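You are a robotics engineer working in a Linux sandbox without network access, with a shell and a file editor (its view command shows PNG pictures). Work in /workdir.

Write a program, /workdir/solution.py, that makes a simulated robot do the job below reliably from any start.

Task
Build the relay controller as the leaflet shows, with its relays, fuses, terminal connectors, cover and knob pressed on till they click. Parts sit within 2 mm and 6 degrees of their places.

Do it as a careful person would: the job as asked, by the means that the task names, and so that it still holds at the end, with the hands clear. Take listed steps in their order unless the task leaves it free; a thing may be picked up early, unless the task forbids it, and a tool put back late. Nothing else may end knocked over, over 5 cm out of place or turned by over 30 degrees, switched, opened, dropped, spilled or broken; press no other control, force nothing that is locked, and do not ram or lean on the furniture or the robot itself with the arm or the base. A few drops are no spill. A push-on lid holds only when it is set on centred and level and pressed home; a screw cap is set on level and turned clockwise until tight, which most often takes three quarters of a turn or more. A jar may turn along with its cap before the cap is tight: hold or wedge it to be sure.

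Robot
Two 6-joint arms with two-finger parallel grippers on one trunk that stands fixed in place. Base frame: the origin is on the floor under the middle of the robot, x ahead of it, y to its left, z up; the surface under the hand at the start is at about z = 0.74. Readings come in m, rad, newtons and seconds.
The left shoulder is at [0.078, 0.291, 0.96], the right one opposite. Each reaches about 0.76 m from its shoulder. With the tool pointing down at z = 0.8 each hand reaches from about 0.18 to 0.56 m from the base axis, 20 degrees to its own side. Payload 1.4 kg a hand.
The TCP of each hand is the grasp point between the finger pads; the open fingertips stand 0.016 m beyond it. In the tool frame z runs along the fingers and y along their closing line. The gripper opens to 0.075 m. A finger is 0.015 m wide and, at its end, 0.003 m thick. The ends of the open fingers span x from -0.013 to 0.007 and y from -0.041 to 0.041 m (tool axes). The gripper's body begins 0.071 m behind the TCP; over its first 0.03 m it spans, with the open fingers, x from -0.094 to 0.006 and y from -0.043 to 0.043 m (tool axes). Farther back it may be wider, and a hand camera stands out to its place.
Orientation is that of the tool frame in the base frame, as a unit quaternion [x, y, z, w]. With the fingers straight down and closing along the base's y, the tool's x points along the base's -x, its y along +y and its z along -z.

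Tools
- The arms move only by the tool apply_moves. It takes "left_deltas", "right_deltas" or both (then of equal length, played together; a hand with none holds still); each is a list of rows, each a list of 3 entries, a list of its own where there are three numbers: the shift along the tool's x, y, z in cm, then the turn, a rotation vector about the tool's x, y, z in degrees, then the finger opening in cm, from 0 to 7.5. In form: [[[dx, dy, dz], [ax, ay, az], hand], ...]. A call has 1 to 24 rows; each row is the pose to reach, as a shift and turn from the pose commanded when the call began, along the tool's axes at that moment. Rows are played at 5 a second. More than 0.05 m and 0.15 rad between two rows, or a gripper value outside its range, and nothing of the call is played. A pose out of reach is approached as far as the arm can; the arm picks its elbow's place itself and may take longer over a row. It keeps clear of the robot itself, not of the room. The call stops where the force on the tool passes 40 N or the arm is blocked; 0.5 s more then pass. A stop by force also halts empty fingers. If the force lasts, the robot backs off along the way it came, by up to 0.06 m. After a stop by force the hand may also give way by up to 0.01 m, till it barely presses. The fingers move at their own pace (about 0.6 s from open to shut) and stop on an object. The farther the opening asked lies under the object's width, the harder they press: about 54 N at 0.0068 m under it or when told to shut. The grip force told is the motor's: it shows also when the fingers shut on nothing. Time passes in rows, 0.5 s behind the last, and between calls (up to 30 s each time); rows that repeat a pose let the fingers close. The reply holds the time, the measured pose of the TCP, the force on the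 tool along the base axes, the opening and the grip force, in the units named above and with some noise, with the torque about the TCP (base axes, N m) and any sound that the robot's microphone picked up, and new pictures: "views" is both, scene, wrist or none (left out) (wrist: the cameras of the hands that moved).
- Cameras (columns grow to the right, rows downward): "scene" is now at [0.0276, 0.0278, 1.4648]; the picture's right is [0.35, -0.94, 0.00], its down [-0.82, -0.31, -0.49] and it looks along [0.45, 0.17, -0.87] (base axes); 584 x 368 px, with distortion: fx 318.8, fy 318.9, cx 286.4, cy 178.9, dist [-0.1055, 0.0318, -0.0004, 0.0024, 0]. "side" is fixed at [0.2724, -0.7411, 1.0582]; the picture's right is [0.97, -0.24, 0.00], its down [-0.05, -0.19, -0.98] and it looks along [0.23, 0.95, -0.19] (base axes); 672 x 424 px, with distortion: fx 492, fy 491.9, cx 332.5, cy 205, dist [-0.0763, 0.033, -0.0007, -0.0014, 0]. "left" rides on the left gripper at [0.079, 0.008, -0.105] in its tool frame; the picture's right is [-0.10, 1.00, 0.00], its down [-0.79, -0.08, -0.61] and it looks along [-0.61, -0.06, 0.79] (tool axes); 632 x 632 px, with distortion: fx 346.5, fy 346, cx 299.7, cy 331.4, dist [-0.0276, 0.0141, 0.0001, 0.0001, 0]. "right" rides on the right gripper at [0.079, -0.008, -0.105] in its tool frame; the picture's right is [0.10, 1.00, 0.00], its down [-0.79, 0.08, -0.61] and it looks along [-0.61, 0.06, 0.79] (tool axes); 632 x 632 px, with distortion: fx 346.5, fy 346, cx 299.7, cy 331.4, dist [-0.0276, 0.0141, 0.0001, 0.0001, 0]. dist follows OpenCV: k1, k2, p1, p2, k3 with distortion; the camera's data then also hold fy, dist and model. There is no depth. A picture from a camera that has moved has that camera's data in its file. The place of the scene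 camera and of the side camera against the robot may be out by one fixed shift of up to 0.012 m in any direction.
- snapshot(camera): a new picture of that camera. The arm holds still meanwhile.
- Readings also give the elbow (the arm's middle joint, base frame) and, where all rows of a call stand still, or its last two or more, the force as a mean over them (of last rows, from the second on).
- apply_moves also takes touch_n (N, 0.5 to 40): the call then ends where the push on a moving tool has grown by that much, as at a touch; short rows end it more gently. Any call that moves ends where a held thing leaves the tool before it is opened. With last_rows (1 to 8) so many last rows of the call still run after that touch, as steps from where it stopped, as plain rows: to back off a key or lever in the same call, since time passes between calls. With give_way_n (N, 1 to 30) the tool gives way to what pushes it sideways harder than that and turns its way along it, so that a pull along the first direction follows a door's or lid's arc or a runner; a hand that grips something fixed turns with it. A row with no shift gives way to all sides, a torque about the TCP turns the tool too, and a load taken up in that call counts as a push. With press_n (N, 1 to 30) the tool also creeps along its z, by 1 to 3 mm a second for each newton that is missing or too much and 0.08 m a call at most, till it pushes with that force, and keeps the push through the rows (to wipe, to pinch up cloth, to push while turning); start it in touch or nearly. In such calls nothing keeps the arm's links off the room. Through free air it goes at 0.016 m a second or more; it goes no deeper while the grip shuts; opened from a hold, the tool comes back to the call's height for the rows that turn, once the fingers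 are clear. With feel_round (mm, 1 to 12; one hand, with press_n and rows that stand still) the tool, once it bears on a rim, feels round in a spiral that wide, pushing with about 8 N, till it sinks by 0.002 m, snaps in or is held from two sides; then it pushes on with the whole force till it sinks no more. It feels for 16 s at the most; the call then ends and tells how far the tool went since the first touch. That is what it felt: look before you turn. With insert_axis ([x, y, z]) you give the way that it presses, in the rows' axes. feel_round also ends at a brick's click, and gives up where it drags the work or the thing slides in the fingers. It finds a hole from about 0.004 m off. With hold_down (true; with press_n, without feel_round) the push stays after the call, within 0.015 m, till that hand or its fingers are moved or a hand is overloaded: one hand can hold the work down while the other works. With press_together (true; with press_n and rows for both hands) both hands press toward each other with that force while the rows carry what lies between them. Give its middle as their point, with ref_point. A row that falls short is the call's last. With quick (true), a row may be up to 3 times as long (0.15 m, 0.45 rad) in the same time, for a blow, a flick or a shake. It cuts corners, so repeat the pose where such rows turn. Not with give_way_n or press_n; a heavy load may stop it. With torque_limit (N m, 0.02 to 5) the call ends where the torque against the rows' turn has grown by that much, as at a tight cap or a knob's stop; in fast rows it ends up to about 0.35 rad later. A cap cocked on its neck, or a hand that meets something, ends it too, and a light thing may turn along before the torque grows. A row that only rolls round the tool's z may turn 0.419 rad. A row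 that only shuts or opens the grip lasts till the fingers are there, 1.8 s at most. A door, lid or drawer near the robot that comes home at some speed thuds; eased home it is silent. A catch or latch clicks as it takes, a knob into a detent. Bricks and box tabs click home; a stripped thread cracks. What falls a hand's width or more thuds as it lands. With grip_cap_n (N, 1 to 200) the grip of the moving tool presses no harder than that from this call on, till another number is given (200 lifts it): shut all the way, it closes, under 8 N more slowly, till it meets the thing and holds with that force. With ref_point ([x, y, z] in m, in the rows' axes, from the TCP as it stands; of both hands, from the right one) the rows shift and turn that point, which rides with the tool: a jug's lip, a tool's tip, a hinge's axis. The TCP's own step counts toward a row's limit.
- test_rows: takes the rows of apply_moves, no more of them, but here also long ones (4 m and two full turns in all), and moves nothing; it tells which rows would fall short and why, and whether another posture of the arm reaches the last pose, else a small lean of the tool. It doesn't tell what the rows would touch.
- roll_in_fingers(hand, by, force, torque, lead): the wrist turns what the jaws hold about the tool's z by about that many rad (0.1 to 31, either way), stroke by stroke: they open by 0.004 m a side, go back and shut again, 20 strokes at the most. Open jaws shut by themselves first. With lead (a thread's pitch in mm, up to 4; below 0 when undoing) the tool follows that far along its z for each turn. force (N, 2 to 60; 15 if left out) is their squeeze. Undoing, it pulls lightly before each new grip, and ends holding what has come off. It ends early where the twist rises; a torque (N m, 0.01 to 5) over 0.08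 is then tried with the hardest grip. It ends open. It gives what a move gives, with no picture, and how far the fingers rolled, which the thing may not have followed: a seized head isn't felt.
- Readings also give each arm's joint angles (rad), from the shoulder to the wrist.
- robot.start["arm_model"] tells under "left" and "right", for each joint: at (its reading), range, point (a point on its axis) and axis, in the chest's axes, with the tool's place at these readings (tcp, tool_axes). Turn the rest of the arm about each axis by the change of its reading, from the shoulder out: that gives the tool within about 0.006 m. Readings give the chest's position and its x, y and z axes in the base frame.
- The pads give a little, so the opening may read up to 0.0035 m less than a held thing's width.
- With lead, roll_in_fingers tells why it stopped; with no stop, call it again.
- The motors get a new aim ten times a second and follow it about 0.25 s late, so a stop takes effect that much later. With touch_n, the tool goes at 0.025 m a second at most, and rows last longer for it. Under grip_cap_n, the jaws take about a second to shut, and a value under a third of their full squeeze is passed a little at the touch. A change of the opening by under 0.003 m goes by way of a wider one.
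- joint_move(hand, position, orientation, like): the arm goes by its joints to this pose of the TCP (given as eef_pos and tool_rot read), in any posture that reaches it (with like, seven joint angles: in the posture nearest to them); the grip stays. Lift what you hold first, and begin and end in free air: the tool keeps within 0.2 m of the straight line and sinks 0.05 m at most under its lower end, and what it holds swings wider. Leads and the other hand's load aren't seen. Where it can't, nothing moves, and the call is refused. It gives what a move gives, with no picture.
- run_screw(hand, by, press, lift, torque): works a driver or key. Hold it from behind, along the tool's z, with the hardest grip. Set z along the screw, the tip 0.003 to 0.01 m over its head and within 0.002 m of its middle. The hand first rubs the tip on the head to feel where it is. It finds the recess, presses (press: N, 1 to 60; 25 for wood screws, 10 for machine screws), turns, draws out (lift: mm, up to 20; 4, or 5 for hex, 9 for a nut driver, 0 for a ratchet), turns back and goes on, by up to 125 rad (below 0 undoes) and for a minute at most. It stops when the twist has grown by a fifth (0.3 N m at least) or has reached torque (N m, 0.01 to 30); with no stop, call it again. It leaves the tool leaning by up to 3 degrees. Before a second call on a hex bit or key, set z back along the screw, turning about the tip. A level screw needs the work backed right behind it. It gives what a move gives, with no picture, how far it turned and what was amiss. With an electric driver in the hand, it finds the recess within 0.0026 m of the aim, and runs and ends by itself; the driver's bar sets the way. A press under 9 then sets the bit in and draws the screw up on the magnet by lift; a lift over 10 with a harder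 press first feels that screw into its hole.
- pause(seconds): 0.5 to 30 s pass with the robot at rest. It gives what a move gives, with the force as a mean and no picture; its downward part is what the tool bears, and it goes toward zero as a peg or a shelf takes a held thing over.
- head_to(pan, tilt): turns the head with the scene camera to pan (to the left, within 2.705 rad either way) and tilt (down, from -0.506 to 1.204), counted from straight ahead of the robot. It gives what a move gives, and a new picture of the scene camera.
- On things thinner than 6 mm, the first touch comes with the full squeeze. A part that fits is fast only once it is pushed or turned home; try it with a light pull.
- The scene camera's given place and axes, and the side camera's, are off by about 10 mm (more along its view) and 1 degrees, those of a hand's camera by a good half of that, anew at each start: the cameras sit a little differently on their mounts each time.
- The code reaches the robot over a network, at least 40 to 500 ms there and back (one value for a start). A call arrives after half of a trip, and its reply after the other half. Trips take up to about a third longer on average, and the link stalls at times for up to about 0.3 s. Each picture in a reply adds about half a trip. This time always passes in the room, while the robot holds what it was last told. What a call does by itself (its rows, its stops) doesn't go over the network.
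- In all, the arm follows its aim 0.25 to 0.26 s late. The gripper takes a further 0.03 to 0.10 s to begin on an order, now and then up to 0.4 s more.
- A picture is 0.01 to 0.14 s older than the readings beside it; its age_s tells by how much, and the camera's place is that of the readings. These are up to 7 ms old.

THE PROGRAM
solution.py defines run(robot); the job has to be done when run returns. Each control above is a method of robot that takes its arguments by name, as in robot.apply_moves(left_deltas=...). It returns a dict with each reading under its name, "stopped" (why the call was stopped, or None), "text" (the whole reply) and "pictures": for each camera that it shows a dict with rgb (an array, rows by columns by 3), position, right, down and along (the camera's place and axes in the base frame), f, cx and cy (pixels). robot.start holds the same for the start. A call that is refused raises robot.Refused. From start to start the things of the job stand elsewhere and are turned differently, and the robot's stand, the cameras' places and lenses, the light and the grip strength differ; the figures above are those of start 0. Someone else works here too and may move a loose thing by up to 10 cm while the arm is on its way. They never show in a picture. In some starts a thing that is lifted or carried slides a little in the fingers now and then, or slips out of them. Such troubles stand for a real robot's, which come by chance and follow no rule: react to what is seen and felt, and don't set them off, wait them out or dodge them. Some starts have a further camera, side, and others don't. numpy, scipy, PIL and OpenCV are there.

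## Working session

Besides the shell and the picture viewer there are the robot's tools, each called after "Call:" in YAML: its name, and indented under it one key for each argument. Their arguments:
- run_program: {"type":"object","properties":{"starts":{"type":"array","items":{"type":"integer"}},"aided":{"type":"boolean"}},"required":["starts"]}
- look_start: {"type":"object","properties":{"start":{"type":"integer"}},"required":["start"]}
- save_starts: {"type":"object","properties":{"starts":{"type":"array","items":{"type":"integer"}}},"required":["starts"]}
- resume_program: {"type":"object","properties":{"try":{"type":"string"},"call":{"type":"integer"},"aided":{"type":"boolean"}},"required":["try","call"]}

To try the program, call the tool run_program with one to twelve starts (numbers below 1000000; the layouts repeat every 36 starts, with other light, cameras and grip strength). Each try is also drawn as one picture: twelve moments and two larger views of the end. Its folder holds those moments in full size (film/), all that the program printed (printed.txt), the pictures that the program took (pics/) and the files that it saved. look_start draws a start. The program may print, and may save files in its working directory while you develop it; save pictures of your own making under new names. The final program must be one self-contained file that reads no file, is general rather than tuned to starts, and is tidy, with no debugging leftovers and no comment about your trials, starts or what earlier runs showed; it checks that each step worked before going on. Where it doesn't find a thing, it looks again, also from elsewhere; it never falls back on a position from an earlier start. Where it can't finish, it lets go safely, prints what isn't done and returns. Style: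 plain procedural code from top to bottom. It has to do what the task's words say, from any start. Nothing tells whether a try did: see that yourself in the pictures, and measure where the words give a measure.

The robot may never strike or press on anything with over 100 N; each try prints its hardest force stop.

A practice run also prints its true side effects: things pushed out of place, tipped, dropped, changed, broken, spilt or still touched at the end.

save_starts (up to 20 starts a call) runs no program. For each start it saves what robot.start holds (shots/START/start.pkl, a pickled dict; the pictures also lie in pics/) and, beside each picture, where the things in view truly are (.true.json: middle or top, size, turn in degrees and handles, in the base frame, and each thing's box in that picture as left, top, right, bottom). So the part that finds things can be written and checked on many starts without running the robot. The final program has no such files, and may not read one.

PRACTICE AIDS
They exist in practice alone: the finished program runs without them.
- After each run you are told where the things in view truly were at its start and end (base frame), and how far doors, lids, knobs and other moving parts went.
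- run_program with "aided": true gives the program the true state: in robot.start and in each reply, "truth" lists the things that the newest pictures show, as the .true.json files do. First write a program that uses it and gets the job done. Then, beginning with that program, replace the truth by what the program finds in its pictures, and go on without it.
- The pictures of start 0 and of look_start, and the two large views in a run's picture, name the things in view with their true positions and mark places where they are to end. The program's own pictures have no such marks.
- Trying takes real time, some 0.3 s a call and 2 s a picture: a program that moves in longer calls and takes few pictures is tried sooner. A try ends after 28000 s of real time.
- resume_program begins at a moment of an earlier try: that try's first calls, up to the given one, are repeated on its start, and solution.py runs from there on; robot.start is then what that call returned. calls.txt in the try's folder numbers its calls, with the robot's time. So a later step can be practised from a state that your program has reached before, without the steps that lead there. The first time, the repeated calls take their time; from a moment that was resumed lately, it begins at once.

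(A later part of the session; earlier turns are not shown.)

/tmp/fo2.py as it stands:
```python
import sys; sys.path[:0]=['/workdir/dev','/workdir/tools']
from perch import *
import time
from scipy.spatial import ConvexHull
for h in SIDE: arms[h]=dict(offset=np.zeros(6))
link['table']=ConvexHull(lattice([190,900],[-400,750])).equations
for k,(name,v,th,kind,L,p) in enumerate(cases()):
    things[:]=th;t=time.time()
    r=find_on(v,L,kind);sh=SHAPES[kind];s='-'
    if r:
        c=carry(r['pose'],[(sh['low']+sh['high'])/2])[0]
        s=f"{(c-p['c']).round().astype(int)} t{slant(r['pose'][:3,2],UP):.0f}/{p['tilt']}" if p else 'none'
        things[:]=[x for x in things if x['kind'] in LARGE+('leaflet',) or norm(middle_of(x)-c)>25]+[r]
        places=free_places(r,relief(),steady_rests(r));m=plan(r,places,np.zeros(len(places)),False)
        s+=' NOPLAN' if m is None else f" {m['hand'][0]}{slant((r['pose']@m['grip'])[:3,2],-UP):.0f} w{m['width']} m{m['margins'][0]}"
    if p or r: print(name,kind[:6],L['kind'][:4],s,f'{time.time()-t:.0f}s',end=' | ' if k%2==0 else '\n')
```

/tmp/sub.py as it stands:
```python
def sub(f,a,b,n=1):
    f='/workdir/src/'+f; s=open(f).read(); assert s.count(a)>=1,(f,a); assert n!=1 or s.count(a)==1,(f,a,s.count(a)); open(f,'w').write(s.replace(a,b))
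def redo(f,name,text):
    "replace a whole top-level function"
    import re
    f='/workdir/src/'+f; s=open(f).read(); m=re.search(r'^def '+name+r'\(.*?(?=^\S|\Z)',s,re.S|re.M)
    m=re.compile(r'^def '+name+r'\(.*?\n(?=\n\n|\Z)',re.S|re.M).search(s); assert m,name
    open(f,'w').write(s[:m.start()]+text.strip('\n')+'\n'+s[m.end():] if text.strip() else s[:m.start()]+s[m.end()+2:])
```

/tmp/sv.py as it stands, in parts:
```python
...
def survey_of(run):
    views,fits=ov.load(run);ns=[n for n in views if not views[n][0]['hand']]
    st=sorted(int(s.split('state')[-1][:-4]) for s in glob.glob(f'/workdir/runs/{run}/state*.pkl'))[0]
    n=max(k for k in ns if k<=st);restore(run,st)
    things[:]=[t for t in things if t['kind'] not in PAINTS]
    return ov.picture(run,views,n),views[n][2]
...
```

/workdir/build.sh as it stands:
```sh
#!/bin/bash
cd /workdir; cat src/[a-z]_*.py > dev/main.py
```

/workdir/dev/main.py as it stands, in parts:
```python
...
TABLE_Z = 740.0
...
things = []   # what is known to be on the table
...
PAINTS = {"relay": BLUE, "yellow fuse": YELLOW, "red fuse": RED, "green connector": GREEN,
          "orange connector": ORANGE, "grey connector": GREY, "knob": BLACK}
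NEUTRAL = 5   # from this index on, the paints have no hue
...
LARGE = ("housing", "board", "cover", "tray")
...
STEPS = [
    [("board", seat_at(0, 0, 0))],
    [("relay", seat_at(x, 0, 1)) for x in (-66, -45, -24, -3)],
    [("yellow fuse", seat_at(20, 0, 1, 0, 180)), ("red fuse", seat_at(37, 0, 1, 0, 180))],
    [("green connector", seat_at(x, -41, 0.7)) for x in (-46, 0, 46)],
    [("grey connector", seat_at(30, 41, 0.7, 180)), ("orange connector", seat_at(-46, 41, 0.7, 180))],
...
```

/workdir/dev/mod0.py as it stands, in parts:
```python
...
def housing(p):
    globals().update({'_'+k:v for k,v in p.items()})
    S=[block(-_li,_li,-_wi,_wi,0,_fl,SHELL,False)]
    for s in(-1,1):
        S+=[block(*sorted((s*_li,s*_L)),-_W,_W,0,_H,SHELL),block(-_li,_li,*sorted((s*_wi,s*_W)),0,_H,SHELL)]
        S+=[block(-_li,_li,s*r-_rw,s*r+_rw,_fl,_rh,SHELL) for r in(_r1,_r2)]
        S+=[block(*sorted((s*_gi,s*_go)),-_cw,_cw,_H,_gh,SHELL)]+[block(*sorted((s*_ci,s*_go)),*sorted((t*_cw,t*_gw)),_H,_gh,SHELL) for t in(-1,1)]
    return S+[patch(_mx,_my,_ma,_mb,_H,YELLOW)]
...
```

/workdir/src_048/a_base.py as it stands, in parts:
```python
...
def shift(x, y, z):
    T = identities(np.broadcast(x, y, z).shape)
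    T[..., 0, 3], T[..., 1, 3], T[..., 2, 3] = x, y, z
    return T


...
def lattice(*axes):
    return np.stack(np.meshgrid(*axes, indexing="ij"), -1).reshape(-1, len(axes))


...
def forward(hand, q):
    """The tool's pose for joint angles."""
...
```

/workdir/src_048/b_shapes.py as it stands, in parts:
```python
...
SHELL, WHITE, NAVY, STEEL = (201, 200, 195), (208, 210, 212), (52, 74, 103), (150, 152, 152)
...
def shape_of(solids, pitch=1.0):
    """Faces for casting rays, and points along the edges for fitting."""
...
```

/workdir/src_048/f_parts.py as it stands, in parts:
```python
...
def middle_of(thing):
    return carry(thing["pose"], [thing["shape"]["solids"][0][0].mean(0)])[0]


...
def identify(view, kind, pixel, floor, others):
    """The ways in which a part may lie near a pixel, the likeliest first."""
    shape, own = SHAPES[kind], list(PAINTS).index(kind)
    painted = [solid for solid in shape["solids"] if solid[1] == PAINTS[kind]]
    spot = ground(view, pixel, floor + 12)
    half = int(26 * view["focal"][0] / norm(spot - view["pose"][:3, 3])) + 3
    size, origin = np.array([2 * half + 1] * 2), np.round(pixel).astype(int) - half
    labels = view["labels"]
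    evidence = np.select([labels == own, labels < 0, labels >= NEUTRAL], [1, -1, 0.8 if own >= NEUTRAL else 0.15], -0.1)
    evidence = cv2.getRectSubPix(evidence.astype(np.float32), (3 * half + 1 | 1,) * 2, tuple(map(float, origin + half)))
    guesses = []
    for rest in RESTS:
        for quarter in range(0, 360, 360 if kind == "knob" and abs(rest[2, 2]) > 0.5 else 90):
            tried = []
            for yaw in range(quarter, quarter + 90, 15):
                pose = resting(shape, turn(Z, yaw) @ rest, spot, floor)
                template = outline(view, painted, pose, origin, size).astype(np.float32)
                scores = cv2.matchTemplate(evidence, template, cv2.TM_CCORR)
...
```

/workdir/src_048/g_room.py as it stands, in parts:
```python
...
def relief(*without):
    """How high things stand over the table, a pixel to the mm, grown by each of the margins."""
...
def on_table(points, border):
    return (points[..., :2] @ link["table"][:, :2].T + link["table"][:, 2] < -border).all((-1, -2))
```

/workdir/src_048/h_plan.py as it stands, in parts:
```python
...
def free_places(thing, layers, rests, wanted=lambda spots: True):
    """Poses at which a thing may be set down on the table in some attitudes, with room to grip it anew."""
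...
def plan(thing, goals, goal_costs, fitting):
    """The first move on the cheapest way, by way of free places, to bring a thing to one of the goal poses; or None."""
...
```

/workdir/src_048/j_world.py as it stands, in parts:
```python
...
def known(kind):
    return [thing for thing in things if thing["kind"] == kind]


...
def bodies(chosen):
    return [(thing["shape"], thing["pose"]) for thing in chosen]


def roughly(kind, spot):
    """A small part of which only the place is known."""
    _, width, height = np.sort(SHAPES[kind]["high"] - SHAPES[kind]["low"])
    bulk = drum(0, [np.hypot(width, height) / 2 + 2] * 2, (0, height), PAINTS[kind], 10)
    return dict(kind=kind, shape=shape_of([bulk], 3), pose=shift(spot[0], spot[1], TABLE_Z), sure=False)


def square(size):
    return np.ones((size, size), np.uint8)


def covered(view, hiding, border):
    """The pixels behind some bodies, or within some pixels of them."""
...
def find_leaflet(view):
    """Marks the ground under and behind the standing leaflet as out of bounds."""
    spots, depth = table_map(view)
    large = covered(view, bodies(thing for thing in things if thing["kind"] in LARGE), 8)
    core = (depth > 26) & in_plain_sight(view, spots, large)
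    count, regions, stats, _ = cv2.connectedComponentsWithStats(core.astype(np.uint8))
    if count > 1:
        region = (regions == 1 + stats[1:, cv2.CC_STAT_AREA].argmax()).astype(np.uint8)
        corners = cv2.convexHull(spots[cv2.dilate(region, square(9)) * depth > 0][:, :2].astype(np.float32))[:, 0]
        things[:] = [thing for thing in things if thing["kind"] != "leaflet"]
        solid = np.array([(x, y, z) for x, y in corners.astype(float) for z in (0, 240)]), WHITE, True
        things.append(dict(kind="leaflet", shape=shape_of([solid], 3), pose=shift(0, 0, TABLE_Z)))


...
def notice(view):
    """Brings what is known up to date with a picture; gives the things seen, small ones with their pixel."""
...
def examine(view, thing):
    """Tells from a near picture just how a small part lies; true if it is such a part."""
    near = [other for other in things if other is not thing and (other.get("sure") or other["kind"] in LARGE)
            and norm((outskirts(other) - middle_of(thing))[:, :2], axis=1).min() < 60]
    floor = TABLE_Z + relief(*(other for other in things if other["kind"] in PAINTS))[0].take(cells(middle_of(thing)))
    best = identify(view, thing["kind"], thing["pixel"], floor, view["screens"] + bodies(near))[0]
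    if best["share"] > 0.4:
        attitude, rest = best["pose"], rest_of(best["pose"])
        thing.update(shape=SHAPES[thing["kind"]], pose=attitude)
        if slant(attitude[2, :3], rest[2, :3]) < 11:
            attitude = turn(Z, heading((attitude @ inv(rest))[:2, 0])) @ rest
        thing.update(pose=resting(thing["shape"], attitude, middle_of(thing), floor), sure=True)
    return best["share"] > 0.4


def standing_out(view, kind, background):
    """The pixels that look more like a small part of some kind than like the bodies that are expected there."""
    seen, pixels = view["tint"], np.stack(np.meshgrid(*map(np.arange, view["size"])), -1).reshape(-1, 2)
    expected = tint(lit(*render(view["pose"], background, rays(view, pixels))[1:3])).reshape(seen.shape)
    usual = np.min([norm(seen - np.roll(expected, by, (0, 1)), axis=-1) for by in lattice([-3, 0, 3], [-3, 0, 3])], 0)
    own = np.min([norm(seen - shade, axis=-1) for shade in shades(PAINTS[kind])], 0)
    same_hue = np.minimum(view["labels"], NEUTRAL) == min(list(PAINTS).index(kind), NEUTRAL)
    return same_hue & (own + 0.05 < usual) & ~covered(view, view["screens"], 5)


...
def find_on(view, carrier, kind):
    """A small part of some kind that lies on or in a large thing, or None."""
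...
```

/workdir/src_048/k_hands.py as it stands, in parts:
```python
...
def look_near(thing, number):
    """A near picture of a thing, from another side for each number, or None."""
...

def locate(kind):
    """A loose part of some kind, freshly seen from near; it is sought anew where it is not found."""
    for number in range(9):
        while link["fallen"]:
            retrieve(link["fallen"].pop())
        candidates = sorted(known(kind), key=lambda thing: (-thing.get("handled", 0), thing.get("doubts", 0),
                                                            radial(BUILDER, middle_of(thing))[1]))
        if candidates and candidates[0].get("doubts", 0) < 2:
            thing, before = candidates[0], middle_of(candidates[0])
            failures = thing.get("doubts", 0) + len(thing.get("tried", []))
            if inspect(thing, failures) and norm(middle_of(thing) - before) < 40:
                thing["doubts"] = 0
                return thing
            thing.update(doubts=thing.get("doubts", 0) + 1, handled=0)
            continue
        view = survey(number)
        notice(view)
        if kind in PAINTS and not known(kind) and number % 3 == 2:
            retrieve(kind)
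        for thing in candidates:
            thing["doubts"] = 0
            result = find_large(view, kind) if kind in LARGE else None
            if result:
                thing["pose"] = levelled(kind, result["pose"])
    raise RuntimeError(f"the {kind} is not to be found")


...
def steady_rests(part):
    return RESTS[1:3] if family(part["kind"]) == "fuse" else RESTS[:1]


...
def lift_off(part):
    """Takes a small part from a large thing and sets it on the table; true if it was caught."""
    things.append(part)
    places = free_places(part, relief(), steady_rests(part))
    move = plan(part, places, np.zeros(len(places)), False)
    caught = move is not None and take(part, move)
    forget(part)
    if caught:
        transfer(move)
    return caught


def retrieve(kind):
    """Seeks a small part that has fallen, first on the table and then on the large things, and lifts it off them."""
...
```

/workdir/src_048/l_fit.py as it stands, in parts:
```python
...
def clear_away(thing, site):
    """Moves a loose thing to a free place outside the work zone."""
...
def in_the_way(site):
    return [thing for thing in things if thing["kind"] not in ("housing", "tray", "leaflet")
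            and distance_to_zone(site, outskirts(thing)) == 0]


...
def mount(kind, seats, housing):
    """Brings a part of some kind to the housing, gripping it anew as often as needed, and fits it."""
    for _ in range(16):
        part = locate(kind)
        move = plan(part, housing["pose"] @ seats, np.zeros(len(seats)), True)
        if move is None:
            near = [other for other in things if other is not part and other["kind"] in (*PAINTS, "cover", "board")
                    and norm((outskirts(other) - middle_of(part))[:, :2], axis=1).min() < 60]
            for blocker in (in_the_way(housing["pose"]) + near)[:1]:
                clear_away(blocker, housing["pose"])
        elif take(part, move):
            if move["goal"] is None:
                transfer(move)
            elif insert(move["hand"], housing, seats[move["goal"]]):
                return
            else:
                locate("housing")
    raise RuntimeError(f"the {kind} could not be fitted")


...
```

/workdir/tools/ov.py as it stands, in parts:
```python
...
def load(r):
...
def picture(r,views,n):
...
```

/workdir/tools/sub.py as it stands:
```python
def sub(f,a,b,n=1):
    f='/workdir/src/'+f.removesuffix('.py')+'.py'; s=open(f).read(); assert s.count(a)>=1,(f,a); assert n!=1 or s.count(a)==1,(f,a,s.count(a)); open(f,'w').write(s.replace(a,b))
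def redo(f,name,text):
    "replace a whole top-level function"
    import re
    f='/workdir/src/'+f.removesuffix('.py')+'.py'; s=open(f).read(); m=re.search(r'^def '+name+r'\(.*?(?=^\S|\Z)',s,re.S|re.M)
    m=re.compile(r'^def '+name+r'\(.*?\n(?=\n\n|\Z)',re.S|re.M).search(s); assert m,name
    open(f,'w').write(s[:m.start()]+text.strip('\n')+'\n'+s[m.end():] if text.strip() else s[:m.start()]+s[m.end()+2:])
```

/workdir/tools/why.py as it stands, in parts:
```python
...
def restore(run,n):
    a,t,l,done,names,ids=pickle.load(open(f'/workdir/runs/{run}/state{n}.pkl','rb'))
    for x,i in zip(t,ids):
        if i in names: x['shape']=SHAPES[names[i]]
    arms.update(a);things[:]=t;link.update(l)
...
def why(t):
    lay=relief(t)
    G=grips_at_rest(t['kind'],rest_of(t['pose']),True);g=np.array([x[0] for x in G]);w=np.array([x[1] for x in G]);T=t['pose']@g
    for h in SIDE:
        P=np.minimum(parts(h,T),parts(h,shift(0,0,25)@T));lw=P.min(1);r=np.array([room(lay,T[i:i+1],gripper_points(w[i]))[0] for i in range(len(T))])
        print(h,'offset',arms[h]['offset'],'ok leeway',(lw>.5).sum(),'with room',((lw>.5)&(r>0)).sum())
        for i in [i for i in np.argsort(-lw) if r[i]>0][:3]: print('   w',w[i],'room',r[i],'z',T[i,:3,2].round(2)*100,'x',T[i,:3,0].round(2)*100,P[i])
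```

View /workdir/v.png

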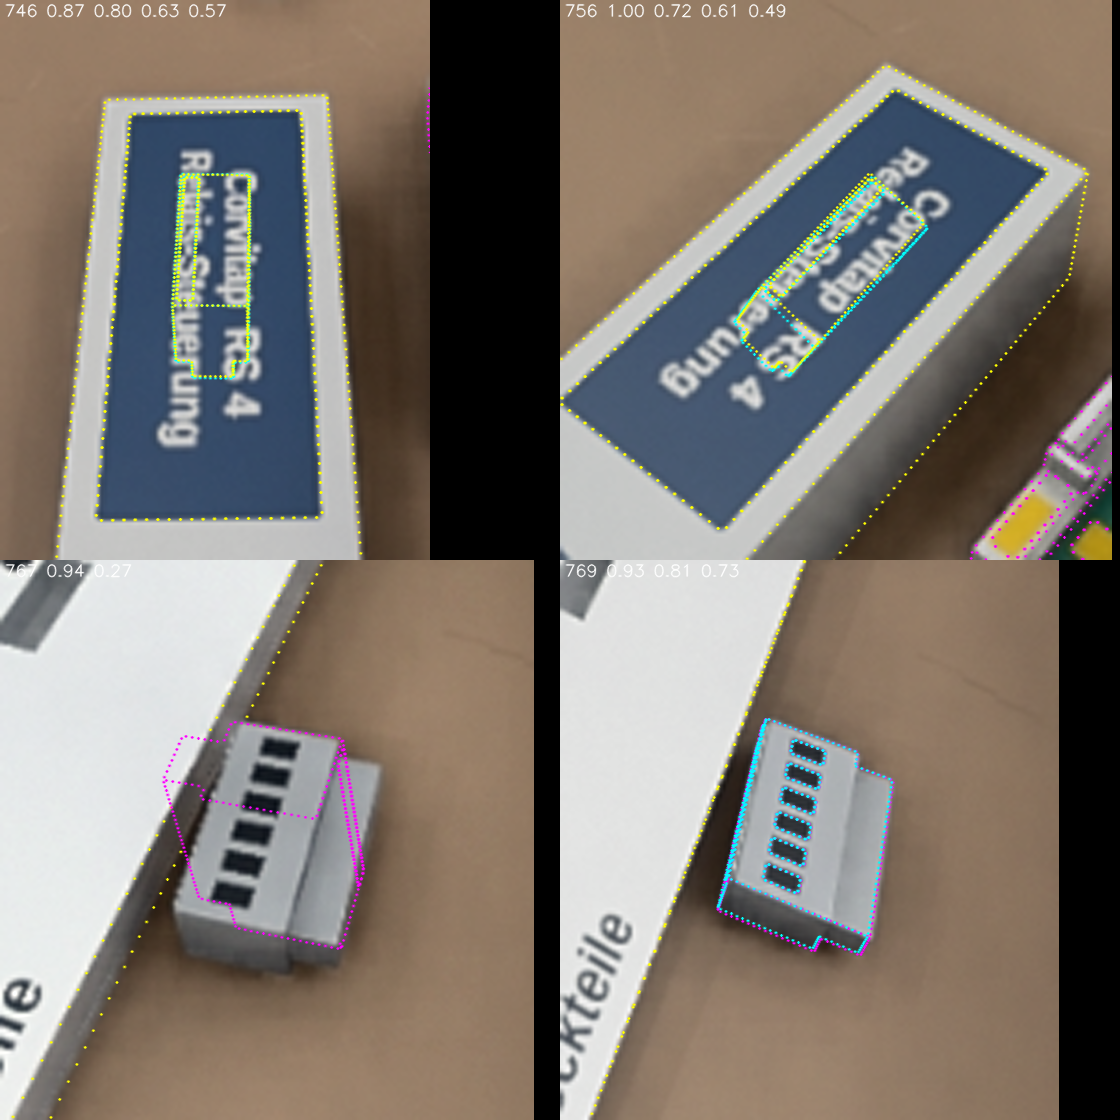

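```bash
cd /workdir; export OMP_NUM_THREADS=1; python /tmp/fo2.py > /tmp/fo_before.txt 2>&1 &
cd /workdir; sleep 3; python - <<'E'
import sys; sys.path[:0]=['/workdir/tools']
from sub import *
sub('j_world','''        solid = np.array([(x, y, z) for x, y in corners.astype(float) for z in (0, 240)]), WHITE, True
        things.append(dict(kind="leaflet", shape=shape_of([solid], 3), pose=shift(0, 0, TABLE_Z)))''',
'''        levels = np.array([0, 12, 25, 50, 80, 120, 170, 240])
        steps = [(np.array([(x + low / 2, y, z) for x, y in corners.astype(float) for z in (0, high)]), WHITE, True)
                 for low, high in zip(levels, levels[1:])]
        things.append(dict(kind="leaflet", shape=shape_of(steps, 6), pose=shift(0, 0, TABLE_Z)))''')
sub('j_world','"""Marks the ground under and behind the standing leaflet as out of bounds."""','"""Marks the room taken by the leaflet, which stands leaning away from the robot, as out of bounds."""')
sub('j_world','''    best = identify(view, thing["kind"], thing["pixel"], floor, view["screens"] + bodies(near))[0]
''','''    doubtful = covered(view, bodies(other for other in near if other["kind"] in LARGE), 0) & (view["labels"] >= NEUTRAL)
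    marked = dict(view, labels=np.where(doubtful, -2, view["labels"]))
    best = identify(marked, thing["kind"], thing["pixel"], floor, view["screens"] + bodies(near))[0]
''')
sub('f_parts','''    labels = view["labels"]
    evidence = np.select([labels == own, labels < 0, labels >= NEUTRAL], [1, -1, 0.8 if own >= NEUTRAL else 0.15], -0.1)
''','''    labels, neutral = view["labels"], 0.8 if own >= NEUTRAL else 0.15
    evidence = np.select([labels == own, labels == -1, labels >= NEUTRAL], [1, -1, neutral], -0.1)
''')
sub('j_world','''    return same_hue & (own + 0.05 < usual) & ~covered(view, view["screens"], 5)''','''    odd = same_hue & (own + 0.05 < usual) & ~covered(view, view["screens"], 5)
    return cv2.morphologyEx(odd.astype(np.uint8), cv2.MORPH_OPEN, square(5)) > 0''')
sub('k_hands','''    things.append(part)
    places = free_places(part, relief(), steady_rests(part))
    move = plan(''','''    things[:] = [thing for thing in things
                 if thing.get("sure", True) or norm((middle_of(thing) - middle_of(part))[:2]) > 25] + [part]
    places = free_places(part, relief(), steady_rests(part))
    move = plan(''')
sub('k_hands','''def locate(kind):''','''def comb(kind):
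    """Seeks a small part all over the table with the hands' cameras."""
    for spot in lattice(np.arange(-150, 700, 200), [300, 500])[:, ::-1]:
        view = look_near(roughly(kind, spot), 0) if on_table(spot[None], -50) and not known(kind) else None
        if view:
            notice(view)


def locate(kind):''')
sub('k_hands','''        if kind in PAINTS and not known(kind) and number % 3 == 2:
            retrieve(kind)
''','''        if kind in PAINTS and not known(kind) and number % 3:
            (comb if number % 3 == 1 else retrieve)(kind)
''')
sub('l_fit','''    for _ in range(16):
        part = locate(kind)''','''    for attempt in range(16):
        part = locate(kind)''')
sub('l_fit','''            for blocker in (in_the_way(housing["pose"]) + near)[:1]:
                clear_away(blocker, housing["pose"])
''','''            part.update(doubts=1, handled=0)
            blockers = in_the_way(housing["pose"]) or near
            if blockers:
                clear_away(blockers[attempt % len(blockers)], housing["pose"])
''')
E
wait; ./build.sh; cat /tmp/fo_before.txt | cut -c1-200; grep -n "leaflet" src/*.py | cut -c1-160; sed -n '/^def shape_of/,/^$/p' src/b_shapes.py
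```

```text
41/126 grey c tray [2 0 0] t91/90 r53 w33 m3 1s | 41/128 grey c tray [2 0 0] t91/90 r53 w33 m3 3s
41/145 red fu hous - 1s | 41/147 red fu hous - 1s
41/177 orange hous [ 2  0 -1] t90/90 l52 w14 m1 2s | 41/179 orange hous [ 2  1 -1] t90/90 l53 w14 m1 2s
41/194 yellow cove [0 0 0] t90/90 l1 w29 m1 1s | 41/196 yellow cove [0 0 1] t89/90 l1 w29 m3 1s
41/211 knob hous - 3s | 41/213 knob hous - 2s
44/77 red fu hous [-1  0 -1] t101/103 l12 w29 m1 1s | 44/79 red fu hous [-1  0 -1] t103/103 l14 w29 m1 1s
44/94 yellow boar [ 3  2 -3] t89/88 l7 w29 m1 1s | 44/96 yellow boar [ 1  2 -2] t89/88 l7 w29 m1 1s
44/147 orange hous [-3  0  4] t95/64 l5 w13 m3 2s | 44/149 orange hous [-1 -1 -1] t66/64 l14 w13 m6 2s
45/315 yellow hous [-1  0  0] t93/90 l3 w29 m3 1s | 45/317 yellow hous [-1  0 -1] t90/90 l12 w29 m3 2s
45/332 green  hous [ 1  0 -1] t88/89 l8 w23 m1 2s | 45/334 green  hous [ 1  0 -2] t89/89 l8 w24 m3 2s
45/356 relay cove [0 1 0] t90/90 l32 w29 m3 2s | 45/358 relay cove [0 1 0] t90/90 l32 w29 m3 2s
45/372 knob hous [  6  -1 -10] t3/0 l3 w22 m6 2s | 45/374 knob hous - 3s
47/292 knob tray [ 0 -1  0] t1/0 r1 w22 m6 2s | 47/294 knob tray - 2s
47/398 orange hous [0 0 1] t90/90 l53 w24 m1 9s | 47/400 orange hous [0 1 0] t90/90 l52 w24 m1 9s
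49/275 grey c tray [ 0 -1  0] t87/90 r3 w33 m3 2s | 49/277 grey c tray [-1 -1  0] t89/90 r1 w33 m3 2s
49/293 green  hous [ 4  3 -4] t4/3 l4 w14 m10 2s | 49/295 green  hous [ 2  5 -4] t5/3 l5 w14 m10 2s
49/310 orange hous [ 1  1 -1] t82/81 l8 w13 m1 3s | 49/312 orange hous - 1s
49/326 knob hous [ 2  2 -1] t7/92 l52 w22 m3 2s | 49/328 knob hous - 3s
50/56 grey c tray [0 0 0] t1/0 l1 w14 m10 2s | 50/58 grey c tray - 3s
50/99 yellow boar [ 1  1 -1] t96/95 l17 w39 m1 11s | 50/101 yellow boar [ 0 -2  6] t93/95 l19 w29 m3 2s
50/115 knob cove [-1 -1  0] t1/0 l1 w22 m6 2s | 50/117 knob cove [-1 -1  0] t1/0 l1 w22 m6 2s
50/132 green  boar none l25 w23 m6 8s | 50/134 green  boar none l23 w23 m6 8s
src/h_plan.py:155:            clearing = {"tray": 1e4, "leaflet": 1e4, "board": 70, "cover": 60}.get(thing["kind"], 30)
src/i_unit.py:3:# ---------------------------------------------------------------- the controller as the leaflet shows it
src/j_world.py:56:    """Seeks a large thing all over the table, next to the leaflet last; gives its fit, or None."""
src/j_world.py:60:    for shunned in ({*LARGE, "leaflet"} - {kind}, {*LARGE} - {kind}):
src/j_world.py:72:def find_leaflet(view):
src/j_world.py:73:    """Marks the room taken by the leaflet, which stands leaning away from the robot, as out of bounds."""
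src/j_world.py:81:        things[:] = [thing for thing in things if thing["kind"] != "leaflet"]
src/j_world.py:85:        things.append(dict(kind="leaflet", shape=shape_of(steps, 6), pose=shift(0, 0, TABLE_Z)))
src/k_hands.py:25:    """Poses that lead from one near the table to a safe height, and then in from the leaflet."""
src/k_hands.py:102:        find_leaflet(view)
src/k_hands.py:108:        find_leaflet(view)
src/k_hands.py:155:    find_leaflet(view)
src/l_fit.py:203:    return [thing for thing in things if thing["kind"] not in ("housing", "tray", "leaflet")
def shape_of(solids, pitch=1.0):
    """Faces for casting rays, and points along the edges for fitting."""
    faces, points, directions = [], [], []
    for corners, _, edged in solids:
        planes = ConvexHull(corners).equations
        on = np.abs(corners @ planes[:, :3].T + planes[:, 3]) < 1e-6
        distinct = np.unique(on, axis=1, return_index=True)[1]
        on = on[:, distinct].astype(int)
        faces.append(planes[distinct])
        for a, b in zip(*np.nonzero(np.triu(on @ on.T >= 2, 1) * edged)):
            edge = corners[b] - corners[a]
            count = int(norm(edge) / pitch + 0.4)
            points += [corners[a] + edge * (k + 0.5) / count for k in range(count)]
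            directions += [unit(edge)] * count
    corners = np.vstack([solid[0] for solid in solids])
    return dict(solids=solids, faces=faces, points=np.array(points), directions=np.array(directions),
                corners=corners, low=corners.min(0), high=corners.max(0))
```

```bash
cd /workdir; export OMP_NUM_THREADS=1; python - <<'E'
import sys; sys.path[:0]=['/workdir/tools']
from sub import *
sub('j_world','shape_of(steps, 6)','shape_of(steps, 3)')
sub('k_hands','''    for spot in lattice(np.arange(-150, 700, 200), [300, 500])[:, ::-1]:
        view = look_near(roughly(kind, spot), 0) if on_table(spot[None], -50) and not known(kind) else None
''','''    for y, x in lattice(np.arange(-150, 700, 200), [300, 500]):
        view = look_near(roughly(kind, (x, y)), 0) if on_table(np.array([(x, y)]), -50) and not known(kind) else None
''')
E
./build.sh; python /tmp/fo2.py > /tmp/fo_after.txt 2>&1 &
cd /workdir; cat > /tmp/t5.py <<'E'
import sys,time; sys.path[:0]=['/workdir/tools','/tmp']
from sv import *
v,truth=survey_of('048_start287');find_leaflet(v);L=known('leaflet')[0]
restore('048_start287',189);things[:]=[t for t in things if t['kind']!='leaflet']+[L]
t=[t for t in known('relay') if abs(t['pose'][0,3]-530)<8][0]
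why(t);H=known('housing')[0];t0=time.time()
m=plan(t,H['pose']@STEPS[1][1][1] if 0 else H['pose']@[x for s in STEPS for x in s][2][1],np.zeros(2),True);print(m and {k:m[k] for k in('hand','width','margins','goal')},time.time()-t0)
print(m and (t['pose']@m['grip']))
run='048_start257';views,_=ov.load(run)
st=max(s for s in (int(s.split('state')[-1][:-4]) for s in glob.glob(f'/workdir/runs/{run}/state*.pkl')) if s<736)
for n in(736,740,744,754,763,767,771,775,779,783,787,789,791):
    restore(run,st);things[:]=[x for x in things if x['kind'] not in PAINTS];v=ov.picture(run,views,n)
    seen=notice(v)
    for x in seen:
        if x['kind']=='grey connector' and norm(middle_of(x)[:2]-(260,-105))<40: print(n,examine(v,x),middle_of(x),x['pose'][2,:3].round(),end='; ')
for n in(746,756,765):
    restore(run,st);things[:]=[x for x in things if x['kind'] not in PAINTS];v=ov.picture(run,views,n);notice(v)
    print(n,find_on(v,known('cover')[0],'grey connector') is not None)
E
python /tmp/t5.py; wait; diff <(sed 's/ [0-9]*s\( |\|$\)/\n/g' /tmp/fo_before.txt|sed 's/^ *//') <(sed 's/ [0-9]*s\( |\|$\)/\n/g' /tmp/fo_after.txt|sed 's/^ *//') | grep '^[<>]'
```

```text
left offset [-3.1 -0.   0.9  1.5 -2.6  2.3] ok leeway 91 with room 12
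   w 34 room 2 z [ 69. -14. -71.] x [-69.  14. -71.] [138.   66.9  61.9  72.3  67.2 104.5 161.5 123.1  99.9 108.6  95.5 102.7]
   w 34 room 2 z [ 69. -14. -71.] x [-69.  14. -71.] [138.   67.6  61.8  73.   67.2 104.5 161.5 123.1  99.9 108.6  94.8 102.2]
   w 38 room 3 z [ 71.   4. -71.] x [-71.  -4. -71.] [135.4  64.5  55.6  81.   55.7  90.4 161.9 122.9  98.5 107.6  85.7 111.6]
right offset [ 2.9 -0.2  0.2 -3.   3.4 -0.2] ok leeway 71 with room 13
   w 40 room 1 z [ 59.  39. -71.] x [-59. -39. -71.] [141.   60.7  50.7  80.9  81.6 115.8 162.2 128.1 114.6 120.1  85.  120.3]
   w 40 room 1 z [ 59.  39. -71.] x [-59. -39. -71.] [141.   61.4  50.6  81.   81.6 115.8 162.2 128.1 114.6 120.1  84.3 119.9]
   w 40 room 3 z [ 67.  22. -71.] x [-67. -22. -71.] [138.3  59.9  48.6  78.8  74.1 103.1 162.2 124.7 103.6 111.6  81.7 123.3]
< 41/128 grey c tray [2 0 0] t91/90 r53 w33 m3
> 41/128 grey c tray [ 2 -3  1] t81/90 r43 w33 m3
< 41/177 orange hous [ 2  0 -1] t90/90 l52 w14 m1
< 41/179 orange hous [ 2  1 -1] t90/90 l53 w14 m1
> 41/177 orange hous [1 0 0] t90/90 l52 w14 m1
> 41/179 orange hous [ 2  1 -1] t91/90 l53 w14 m1
< 41/196 yellow cove [0 0 1] t89/90 l1 w29 m3
> 41/196 yellow cove [0 0 0] t89/90 l1 w29 m1
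< 44/147 orange hous [-3  0  4] t95/64 l5 w13 m3
> 44/147 orange hous [-1  0  1] t82/64 l30 w13 m1
< 45/372 knob hous [  6  -1 -10] t3/0 l3 w22 m6
> 45/372 knob hous [  6  -1 -10] t2/0 l2 w22 m6
< 47/292 knob tray [ 0 -1  0] t1/0 r1 w22 m6
> 47/292 knob tray [ 0 -1  0] t1/0 r1 w22 m10
< 49/277 grey c tray [-1 -1  0] t89/90 r1 w33 m3
> 49/277 grey c tray [-1 -1  0] t90/90 r0 w33 m3
< 49/295 green  hous [ 2  5 -4] t5/3 l5 w14 m10
> 49/295 green  hous -
< 49/326 knob hous [ 2  2 -1] t7/92 l52 w22 m3
> 49/326 knob hous -
< 50/56 grey c tray [0 0 0] t1/0 l1 w14 m10
> 50/56 grey c tray -Traceback (most recent call last):
  File "/tmp/t5.py", line 7, in <module>
    m=plan(t,H['pose']@STEPS[1][1][1] if 0 else H['pose']@[x for s in STEPS for x in s][2][1],np.zeros(2),True);print(m and {k:m[k] for k in('hand','width','margins','goal')},time.time()-t0)
  File "/workdir/dev/main.py", line 1119, in plan
    onward = cost + left_to_do[:, None] + costs
             ~~~~~^~~~~~~~~~~~~~~~~~~~~
ValueError: operands could not be broadcast together with shapes (2,2,60) (3,1) 
```

```bash
cd /workdir; export OMP_NUM_THREADS=1; python - <<'E'
import sys; sys.path[:0]=['/workdir/tools']
from sub import *
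sub('j_world','''    odd = same_hue & (own + 0.05 < usual) & ~covered(view, view["screens"], 5)
    return cv2.morphologyEx(odd.astype(np.uint8), cv2.MORPH_OPEN, square(5)) > 0''','''    return same_hue & (own + 0.05 < usual) & ~covered(view, view["screens"], 5)''')
s=open('/tmp/t5.py').read()
s=s.replace("np.zeros(2),True)","np.zeros(1),True)").replace("why(t);","")
s=s[:s.index("for n in(746")]
open('/tmp/t5.py','w').write(s)
E
./build.sh; python /tmp/t5.py; cat tools/plantest.py | head -30
```

```text
{'hand': 'left', 'width': np.int64(34), 'margins': array([ 3, 10]), 'goal': None} 4.043916940689087
[[ -0.8   0.2   0.5 541. ]
 [  0.2   1.   -0.1  36.3]
 [ -0.5  -0.   -0.8 757.9]
 [  0.    0.    0.    1. ]]
736 True [ 266.8 -103.3  746.9] [ 0. -1.  0.]; 740 True [ 265.8 -103.6  746.9] [ 0. -1.  0.]; 744 True [ 266.8 -103.2  746.9] [ 0. -1.  0.]; 754 True [ 265.9 -103.9  746.9] [ 0. -1.  0.]; 763 True [ 266.  -103.7  746.9] [ 0. -1.  0.]; 767 True [ 267.1 -103.7  746.9] [ 0. -1.  0.]; 771 True [ 265.9 -103.7  746.9] [ 0. -1.  0.]; 775 True [ 265.4 -104.5  746.9] [ 0. -1.  0.]; 779 True [ 266.1 -104.   746.9] [ 0. -1.  0.]; 783 True [ 266.4 -103.8  746.9] [ 0. -1.  0.]; 787 True [ 265.6 -104.3  746.9] [ 0. -1.  0.]; 789 True [ 265.7 -104.   746.9] [ 0. -1.  0.]; 791 True [ 265.9 -103.6  746.9] [ 0. -1.  0.]; import sys;sys.path.insert(0,'/workdir/dev')
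from dbg import *
import lay
def world(s,rng):
    things.clear();tr=lay.things(s)
    for h in SIDE: arms[h]=dict(offset=np.zeros(6))
    for t in from_truth(tr):
        k=t['kind'];sh=t['shape']
        if t['tilt']>30:
            hgt=2*(t['centre'][2]-740);ext=sh['high']-sh['low']
            rest=RESTS[rng.integers(1,3) if abs(hgt-ext[0])<abs(hgt-ext[1])+.5 or 'fuse' in k else rng.integers(3,5)]
            t['pose']=resting(sh,turn(Z,heading(t['pose'][:2,0])+90*rng.integers(4))@rest,t['centre'],740)
        elif k in PAINTS: t['pose'][2,3]=max(740,t['centre'][2]-sh['high'][2]/2-.6)
        things.append(t)
    far=max(t['centre'][0] for t in things);lf=[t for t in tr if t['name']=='leaflet']
    c=np.array(lf[0]['centre'])*1000 if lf else np.array([far+140,200,0]);things.append(dict(kind='leaflet',shape=shape_of([slab(0,0,45,175,(0,260),WHITE)],50),pose=shift(c[0],c[1],740)))
    ty=first('tray')['centre'];link['table']=ConvexHull(lattice([ty[0]-220,ty[0]+500],[ty[1]-270,ty[1]+850])).equations
def trial(s,verbose=False):
    rng=np.random.default_rng(s);world(s,rng);t0=time.time();log=[];moves=0
    def bring(t,goals,gc,fitting=True):
        nonlocal moves
        tag=''
        for i in range(5):
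            p=plan(t,goals,gc,fitting)
            if p is None:
                gs=np.array([g[0] for g in grips_at_rest(t['kind'],rest_of(t['pose']),True)]);lw=max(leeway(h,t['pose']@gs).max() for h in SIDE)
                log.append(f"FAIL {t['kind']} at {t['pose'][:2,3].round()} z{t['pose'][2,2]:.0f} yaw{heading(t['pose'][:2,0]):.0f} lee{lw:.0f} '{tag}'");t['pose']=goals[0];return False
            T=t['pose']@p['grip'];tag+=f"{p['hand'][0]}{slant(T[:3,2],-UP):.0f}"+('L' if abs(T[2,1])>.1 else '')+('' if p['margins'].min()>=3 else '!');t['pose']=p['target'];moves+=1
            if p['goal'] is not None: log.append(t['kind'][:3]+':'+tag);return True
        log.append('LOOP '+t['kind'])
```

```bash
cd /workdir; export OMP_NUM_THREADS=1; cat > /tmp/sw.py <<'E'
import glob,re,numpy as np
rows=[]
for f in sorted(glob.glob('/workdir/runs/0[34][2-8]_*/moves.txt')):
    for l in open(f):
        m=re.match(r'(\d+) \S+ (\w+) rows \d+ F\[(.*?)\] gap \S+ pos \[(.*?)\](.*)',l)
        F=np.array(m[3].split(),float);p=np.array(m[4].split(),float);s=1 if m[2]=='left' else -1
        sw=-s*np.degrees(np.arctan2(p[1]-300*s,p[0]-60))
        if sw>55 and int(m[1])>6: rows.append((sw,f.split('/')[3],int(m[1]),m[2],p,F,m[5].strip()))
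import collections
for lo in range(55,90,4):
    R=[r for r in rows if lo<=r[0]<lo+4];Fh=np.array([np.hypot(*r[5][:2]) for r in R])
    if R: print(lo,len(R),'runs',len({r[1] for r in R}),'low',sum(r[4][2]<800 for r in R),'F med/90/max',np.percentile(Fh,[50,90,100]).round(1),'odd',sum('reach' in r[6] or 'stop' in r[6] for r in R))
for r in rows:
    if np.hypot(*r[5][:2])>7 or 'reach' in r[6] or 'stop' in r[6]: print(round(r[0]),*r[1:6],r[6][:60])
E
python /tmp/sw.py | head -50
```

```text
55 583 runs 42 low 339 F med/90/max [1.  2.3 6.9] odd 0
59 438 runs 40 low 235 F med/90/max [1.  2.6 7.2] odd 3
63 348 runs 33 low 188 F med/90/max [1.1 2.7 8.4] odd 0
67 106 runs 13 low 46 F med/90/max [1.2 2.8 5.3] odd 0
71 23 runs 3 low 15 F med/90/max [1.8 6.8 8.4] odd 1
60 032_start171 279 right [310.2 133.9 799.9] [-0.1 -2.2  1.2] {'right hand out of reach, approached as far as the arm can'
60 032_start171 281 right [310.1 133.9 800. ] [ 0.2 -0.1  0.3] {'right hand out of reach, approached as far as the arm can'
60 032_start171 286 right [310.  133.9 799.9] [ 1.  -0.4 -0.2] {'right hand out of reach, approached as far as the arm can'
60 042_start259 368 right [295.2 107.  788.4] [-3.9 -6.1  0.6] 
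64 045_start280 147 left [ 307.  -203.   846.1] [-3.4  6.6 -0.9] 
72 045_start283 592 right [263.7 344.2 781.4] [ 0.4 -0.2 -0.1] {'stopped': 'stopped in row 1 (right hand): the force on the
72 045_start283 594 right [263.2 340.3 860.1] [-3.6 -6.9 -0.3] 
72 046_start38 154 left [ 237.9 -236.4  771.8] [-4.2  7.3  0.3] 
72 046_start38 155 left [ 237.7 -238.   766.4] [ 3.3 -6.5 -0.8] 
66 047_start49 367 right [309.3 249.6 788.8] [-3.3 -7.7 -0.5] 
60 048_start52 890 right [295.1 107.4 844.4] [3.3 6.2 0. ] 
64 048_start54 283 right [279.7 151.9 862.5] [-4.4 -6.9 -1.3] 
```

```bash
cd /workdir; export OMP_NUM_THREADS=1; cat > /tmp/sw2.py <<'E'
import sys,glob,os; sys.path[:0]=['/workdir/tools']
from why import *
import ov
out=[]
for d in sorted(glob.glob('/workdir/runs/0[34][2-8]_*/fits.pkl')):
    run=d.split('/')[3];f=open(d,'rb')
    while 1:
        try:r=pickle.load(f)
        except Exception:break
        if r[0]=='view' and r[2]['hand']:
            q=r[2]['stated'];h=r[2]['hand']
            if q[0]>62: out.append((q[0],run,r[1],h,q,forward(h,q)[:3,3]))
out.sort(key=lambda x:-x[0])
print(len(out),np.histogram([o[0] for o in out],range(62,90,3))[0])
for o in out[:22]: print(*o[1:])
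print([ (o[2],o[4]) for o in out if o[1]=='045_start283'])
E
python /tmp/sw2.py; awk '$1>=584 && $1<=594' runs/045_start283/moves.txt | cut -c1-110;  awk '$1>=149 && $1<=158' runs/046_start38/moves.txt | cut -c1-110
```

```text
124 [74 40  8  1  1  0  0  0  0]
032_start171 280 right [  75.6   50.4   92.2   21.2  127.4 -107.5] [310.4 134.2 799.9]
032_start154 73 right [72.1 53.3 59.2 28.1 87.9 -2.2] [240.5 271.6 865.5]
032_start148 242 left [ 70.2  55.9  81.   54.5 131.1 -70.2] [328.4 -29.5 804.3]
045_start281 500 right [69.4 68.1 45.6 34.7 97.6 10.3] [285.4 258.8 787.9]
032_start148 569 right [ 69.4  43.3 106.5  32.3 132.7 -78.9] [322.6 -12.9 803.7]
045_start283 583 right [ 69.4  68.2  52.8   6.   73.2 -12.7] [259.5 339.3 806.5]
036_start214 161 left [ 68.7  66.8  42.   73.4  90.7 -78.3] [ 282.  -145.7  802.7]
045_start282 214 left [68.7 51.1 63.7 38.7 89.3  0.2] [ 254.1 -204.5  842.1]
042_start263 438 left [ 68.5  59.6  69.6   8.4 119.9  28.7] [ 341.1 -235.9  790.8]
046_start38 153 left [ 68.1  70.2  41.   51.8  65.4 -52. ] [ 235.4 -236.3  779.7]
032_start154 111 left [67.9 64.  37.  69.  87.7 -3.7] [ 247.5 -172.   843.7]
048_start54 413 left [ 67.8  71.4  43.2  39.8 133.3  59.5] [ 364.5 -216.9  787.8]
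032_start154 356 right [ 67.7  53.6  45.7  62.9  70.  -48.4] [236.7 200.7 897.4]
042_start264 119 left [67.7 49.4 67.9 40.9 91.1  1.3] [ 256.8 -175.2  833.5]
045_start281 739 left [ 67.7  62.3  52.1  63.6  92.9 -11.3] [ 253.  -125.4  795.1]
032_start175 291 right [ 67.6  57.8  56.5  61.9  89.6 -82.7] [290.6 147.3 813.5]
045_start270 617 left [ 67.5  70.9  44.5  38.7 133.2  59.1] [ 366.7 -215.1  787.3]
042_start263 512 left [ 67.5  56.4  63.5  58.4  94.3 -10.1] [ 249.1 -104.   795. ]
045_start283 689 left [67.4 50.1 90.8 -7.8 97.5  4.4] [ 295.5 -217.8  781.5]
042_start269 468 left [ 67.3  55.1  74.2  53.9 138.6  99. ] [325.9 -85.9 785.2]
045_start270 619 left [ 67.2  68.1  38.9  47.3 131.1  58.2] [ 364.9 -214.9  832. ]
048_start54 416 left [ 67.1  67.7  38.   48.7 130.8  58.3] [ 364.9 -214.4  839. ]
[(583, array([ 69.4,  68.2,  52.8,   6. ,  73.2, -12.7])), (689, array([67.4, 50.1, 90.8, -7.8, 97.5,  4.4])), (230, array([ 64. ,  57.3,  56.6,  57.4,  81.9, -55.4]))]
584 1067.8 right rows 10 F[-0.4  0.  -0.3] gap 22.1 pos [260.1 338.2 793.3] 
585 1070.0 right rows 7 F[-1.4 -1.7  1.5] gap 22.1 pos [262.5 340.2 790.4] 
586 1071.3 right rows 4 F[-0.1  0.1  1.9] gap 22.1 pos [262.6 340.6 790.5] 
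587 1072.7 right rows 4 F[-0.5 -1.   1.8] gap 22.1 pos [262.7 341.4 790.4] 
588 1074.0 right rows 4 F[-1.  -1.7  2.4] gap 22.1 pos [262.8 342.5 790.4] 
589 1075.4 right rows 4 F[-0.3 -1.4  2.6] gap 22.1 pos [263.4 343.7 790.4] 
590 1076.8 right rows 4 F[-0.3 -0.5  2.7] gap 22.1 pos [263.9 344.3 790.2] 
591 1078.1 right rows 4 F[-0.2 -1.6  3.9] gap 22.1 pos [264.1 345.6 790.1] 
592 1079.0 right rows 4 F[ 0.4 -0.2 -0.1] gap 36.2 pos [263.7 344.2 781.4] {'stopped': 'stopped in row 1 (righ
593 1080.6 right rows 5 F[ 1.3  3.5 -1.2] gap 36.2 pos [263.1 341.1 806. ] 
594 1082.0 right rows 4 F[-3.6 -6.9 -0.3] gap 36.2 pos [263.2 340.3 860.1] 
149 397.0 left rows 12 F[-0.7  1.7 -0.2] gap 46.6 pos [ 224.  -193.2  839.8] 
150 398.5 left rows 3 F[-2.4  4.1 -0.5] gap 46.6 pos [ 238.3 -234.9  834.9] 
151 401.3 left rows 10 F[ 0.3 -1.1  0.9] gap 46.6 pos [ 235.4 -237.4  796.2] 
152 404.2 left rows 10 F[-0.4  1.6  0.5] gap 46.6 pos [ 235.6 -236.2  779.8] 
154 406.9 left rows 6 F[-4.2  7.3  0.3] gap 46.6 pos [ 237.9 -236.4  771.8] 
155 409.1 left rows 6 F[ 3.3 -6.5 -0.8] gap 46.6 pos [ 237.7 -238.   766.4] 
156 411.0 left rows 5 F[-0.8 -2.4  1. ] gap 46.6 pos [ 238.8 -237.8  760.3] 
157 412.9 left rows 4 F[ 0.6 -2.   1.9] gap 27.8 pos [ 238.8 -237.4  760.2] 
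158 416.9 left rows 15 F[ 5.4 -2.7 -0.6] gap 47.8 pos [471.3  28.4 834.8] 
```

```bash
cd /workdir; export OMP_NUM_THREADS=1; sed -n '30,60p' tools/plantest.py; grep -n "HIGHEST" src/*.py | cut -c1-150; (timeout 550 python tools/plantest.py $(seq 0 17) > /tmp/pt0a.txt 2>&1 &  timeout 550 python tools/plantest.py $(seq 18 35) > /tmp/pt0b.txt 2>&1; wait); cat /tmp/pt0a.txt /tmp/pt0b.txt | cut -c1-60 | head -40
```

```text
        log.append('LOOP '+t['kind'])
    H=first('housing');sites,c=best_sites(H);here=site_costs(H,H['pose'][None])[0];log.append(f'site {c[0]:.0f} {here:.0f}')
    if c[0]>1e3: return print(s,'NO SITE')
    site=sites[0] if here>c[0]+20 else H['pose']
    for t in list(things):
        if t is not H and distance_to_zone(site,outskirts(t))==0:
            g=free_places(t,relief(t),[rest_of(t['pose'])],lambda sp:distance_to_zone(site,np.c_[sp,0*sp[:,0]][:,None])>np.ptp(t['shape']['corners'],axis=0).max()/2+20);log.append('CLEAR');bring(t,g,norm(g[:,:2,3]-(330,250),axis=1)/30,False)
    if here>c[0]+20: bring(H,site[None],c[:1],False)
    for step in STEPS:
        for kind,seats in step:
            ts=[t for t in things if t['kind']==kind]
            if not ts: continue
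            t=min(ts,key=lambda t:norm(t['pose'][:2,3]-H['pose'][:2,3]));bring(t,H['pose']@seats,np.zeros(len(seats)))
            things[:]=[x for x in things if x is not t];H['shape']=joined(H['shape'],t['shape'],seats[0])
    print(s,moves,f'{time.time()-t0:.0f}s',' '.join(l for l in log if verbose or any(c in l for c in 'FL![') or 'site' in l),flush=True)
if __name__=='__main__':
    for s in sys.argv[1:]: trial(int(s),len(sys.argv)<4)
src/a_base.py:93:HIGHEST = np.array([173.0, 118, 175, 84, 174, 117])
src/a_base.py:141:    return np.min([np.minimum(q - LOWEST, HIGHEST - q).min(-1), *limits], axis=0)
0 20 4s site 77 160226 CLEAR
1 22 4s site 9 150061
2 22 4s site 37 160030
3 22 4s site 13 150035
4 23 8s site 54 150093 gre:r55!l0
5 22 4s site 28 102 red:l12!l47
6 24 5s site 19 160007
7 27 7s site 10 150074 rel:r0!l47l0
8 22 3s site 24 150087
9 21 3s site 17 150041
10 21 4s site 23 41 CLEAR
11 24 5s site 54 150043 rel:r47!l0
12 24 4s site 12 150117
13 22 4s site 9 150135
14 23 4s site 8 150116
15 23 4s site 77 150118 CLEAR
16 23 5s site 47 inf
17 25 5s site 68 160109 CLEAR
18 24 6s site 26 92
19 22 7s site 12 160083 cov:l25Ll0
20 22 3s site 77 150107 CLEAR
21 23 5s site 73 150153 CLEAR CLEAR red:l47!
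22 22 9s site 17 150042 red:r52!l47
23 24 4s site 23 150082
24 22 4s site 12 150082
25 21 4s site 10 150126
26 22 3s site 28 160064
27 26 8s site 26 150108
28 27 5s site 9 150040
29 23 4s site 13 150022
30 21 5s site 9 150039
31 24 4s site 10 10026
32 23 5s site 22 150069 cov:l18Ll0
33 25 7s site 47 150125 CLEAR
34 23 4s site 7 150151
35 24 4s site 11 150035
```

```bash
cd /workdir; export OMP_NUM_THREADS=1; sed -i 's/HIGHEST = np.array(\[173.0, 118/HIGHEST = np.array([68.0, 118/' src/a_base.py; ./build.sh; (timeout 550 python tools/plantest.py $(seq 0 17) > /tmp/pt1a.txt 2>&1 &  timeout 550 python tools/plantest.py $(seq 18 35) > /tmp/pt1b.txt 2>&1; wait); diff <(cat /tmp/pt0a.txt /tmp/pt0b.txt | sed 's/ [0-9]*s / /') <(cat /tmp/pt1a.txt /tmp/pt1b.txt| sed 's/ [0-9]*s / /') | grep '^[<>]' | cut -c1-150
```

```text
< 3 22 site 13 150035
> 3 23 site 13 150035
< 22 22 site 17 150042 red:r52!l47
> 22 22 site 17 150042
< 29 23 site 13 150022
> 29 23 site 14 150022
< 31 24 site 10 10026
> 31 24 site 10 10026 red:l20!l47 gre:l52!l0
```

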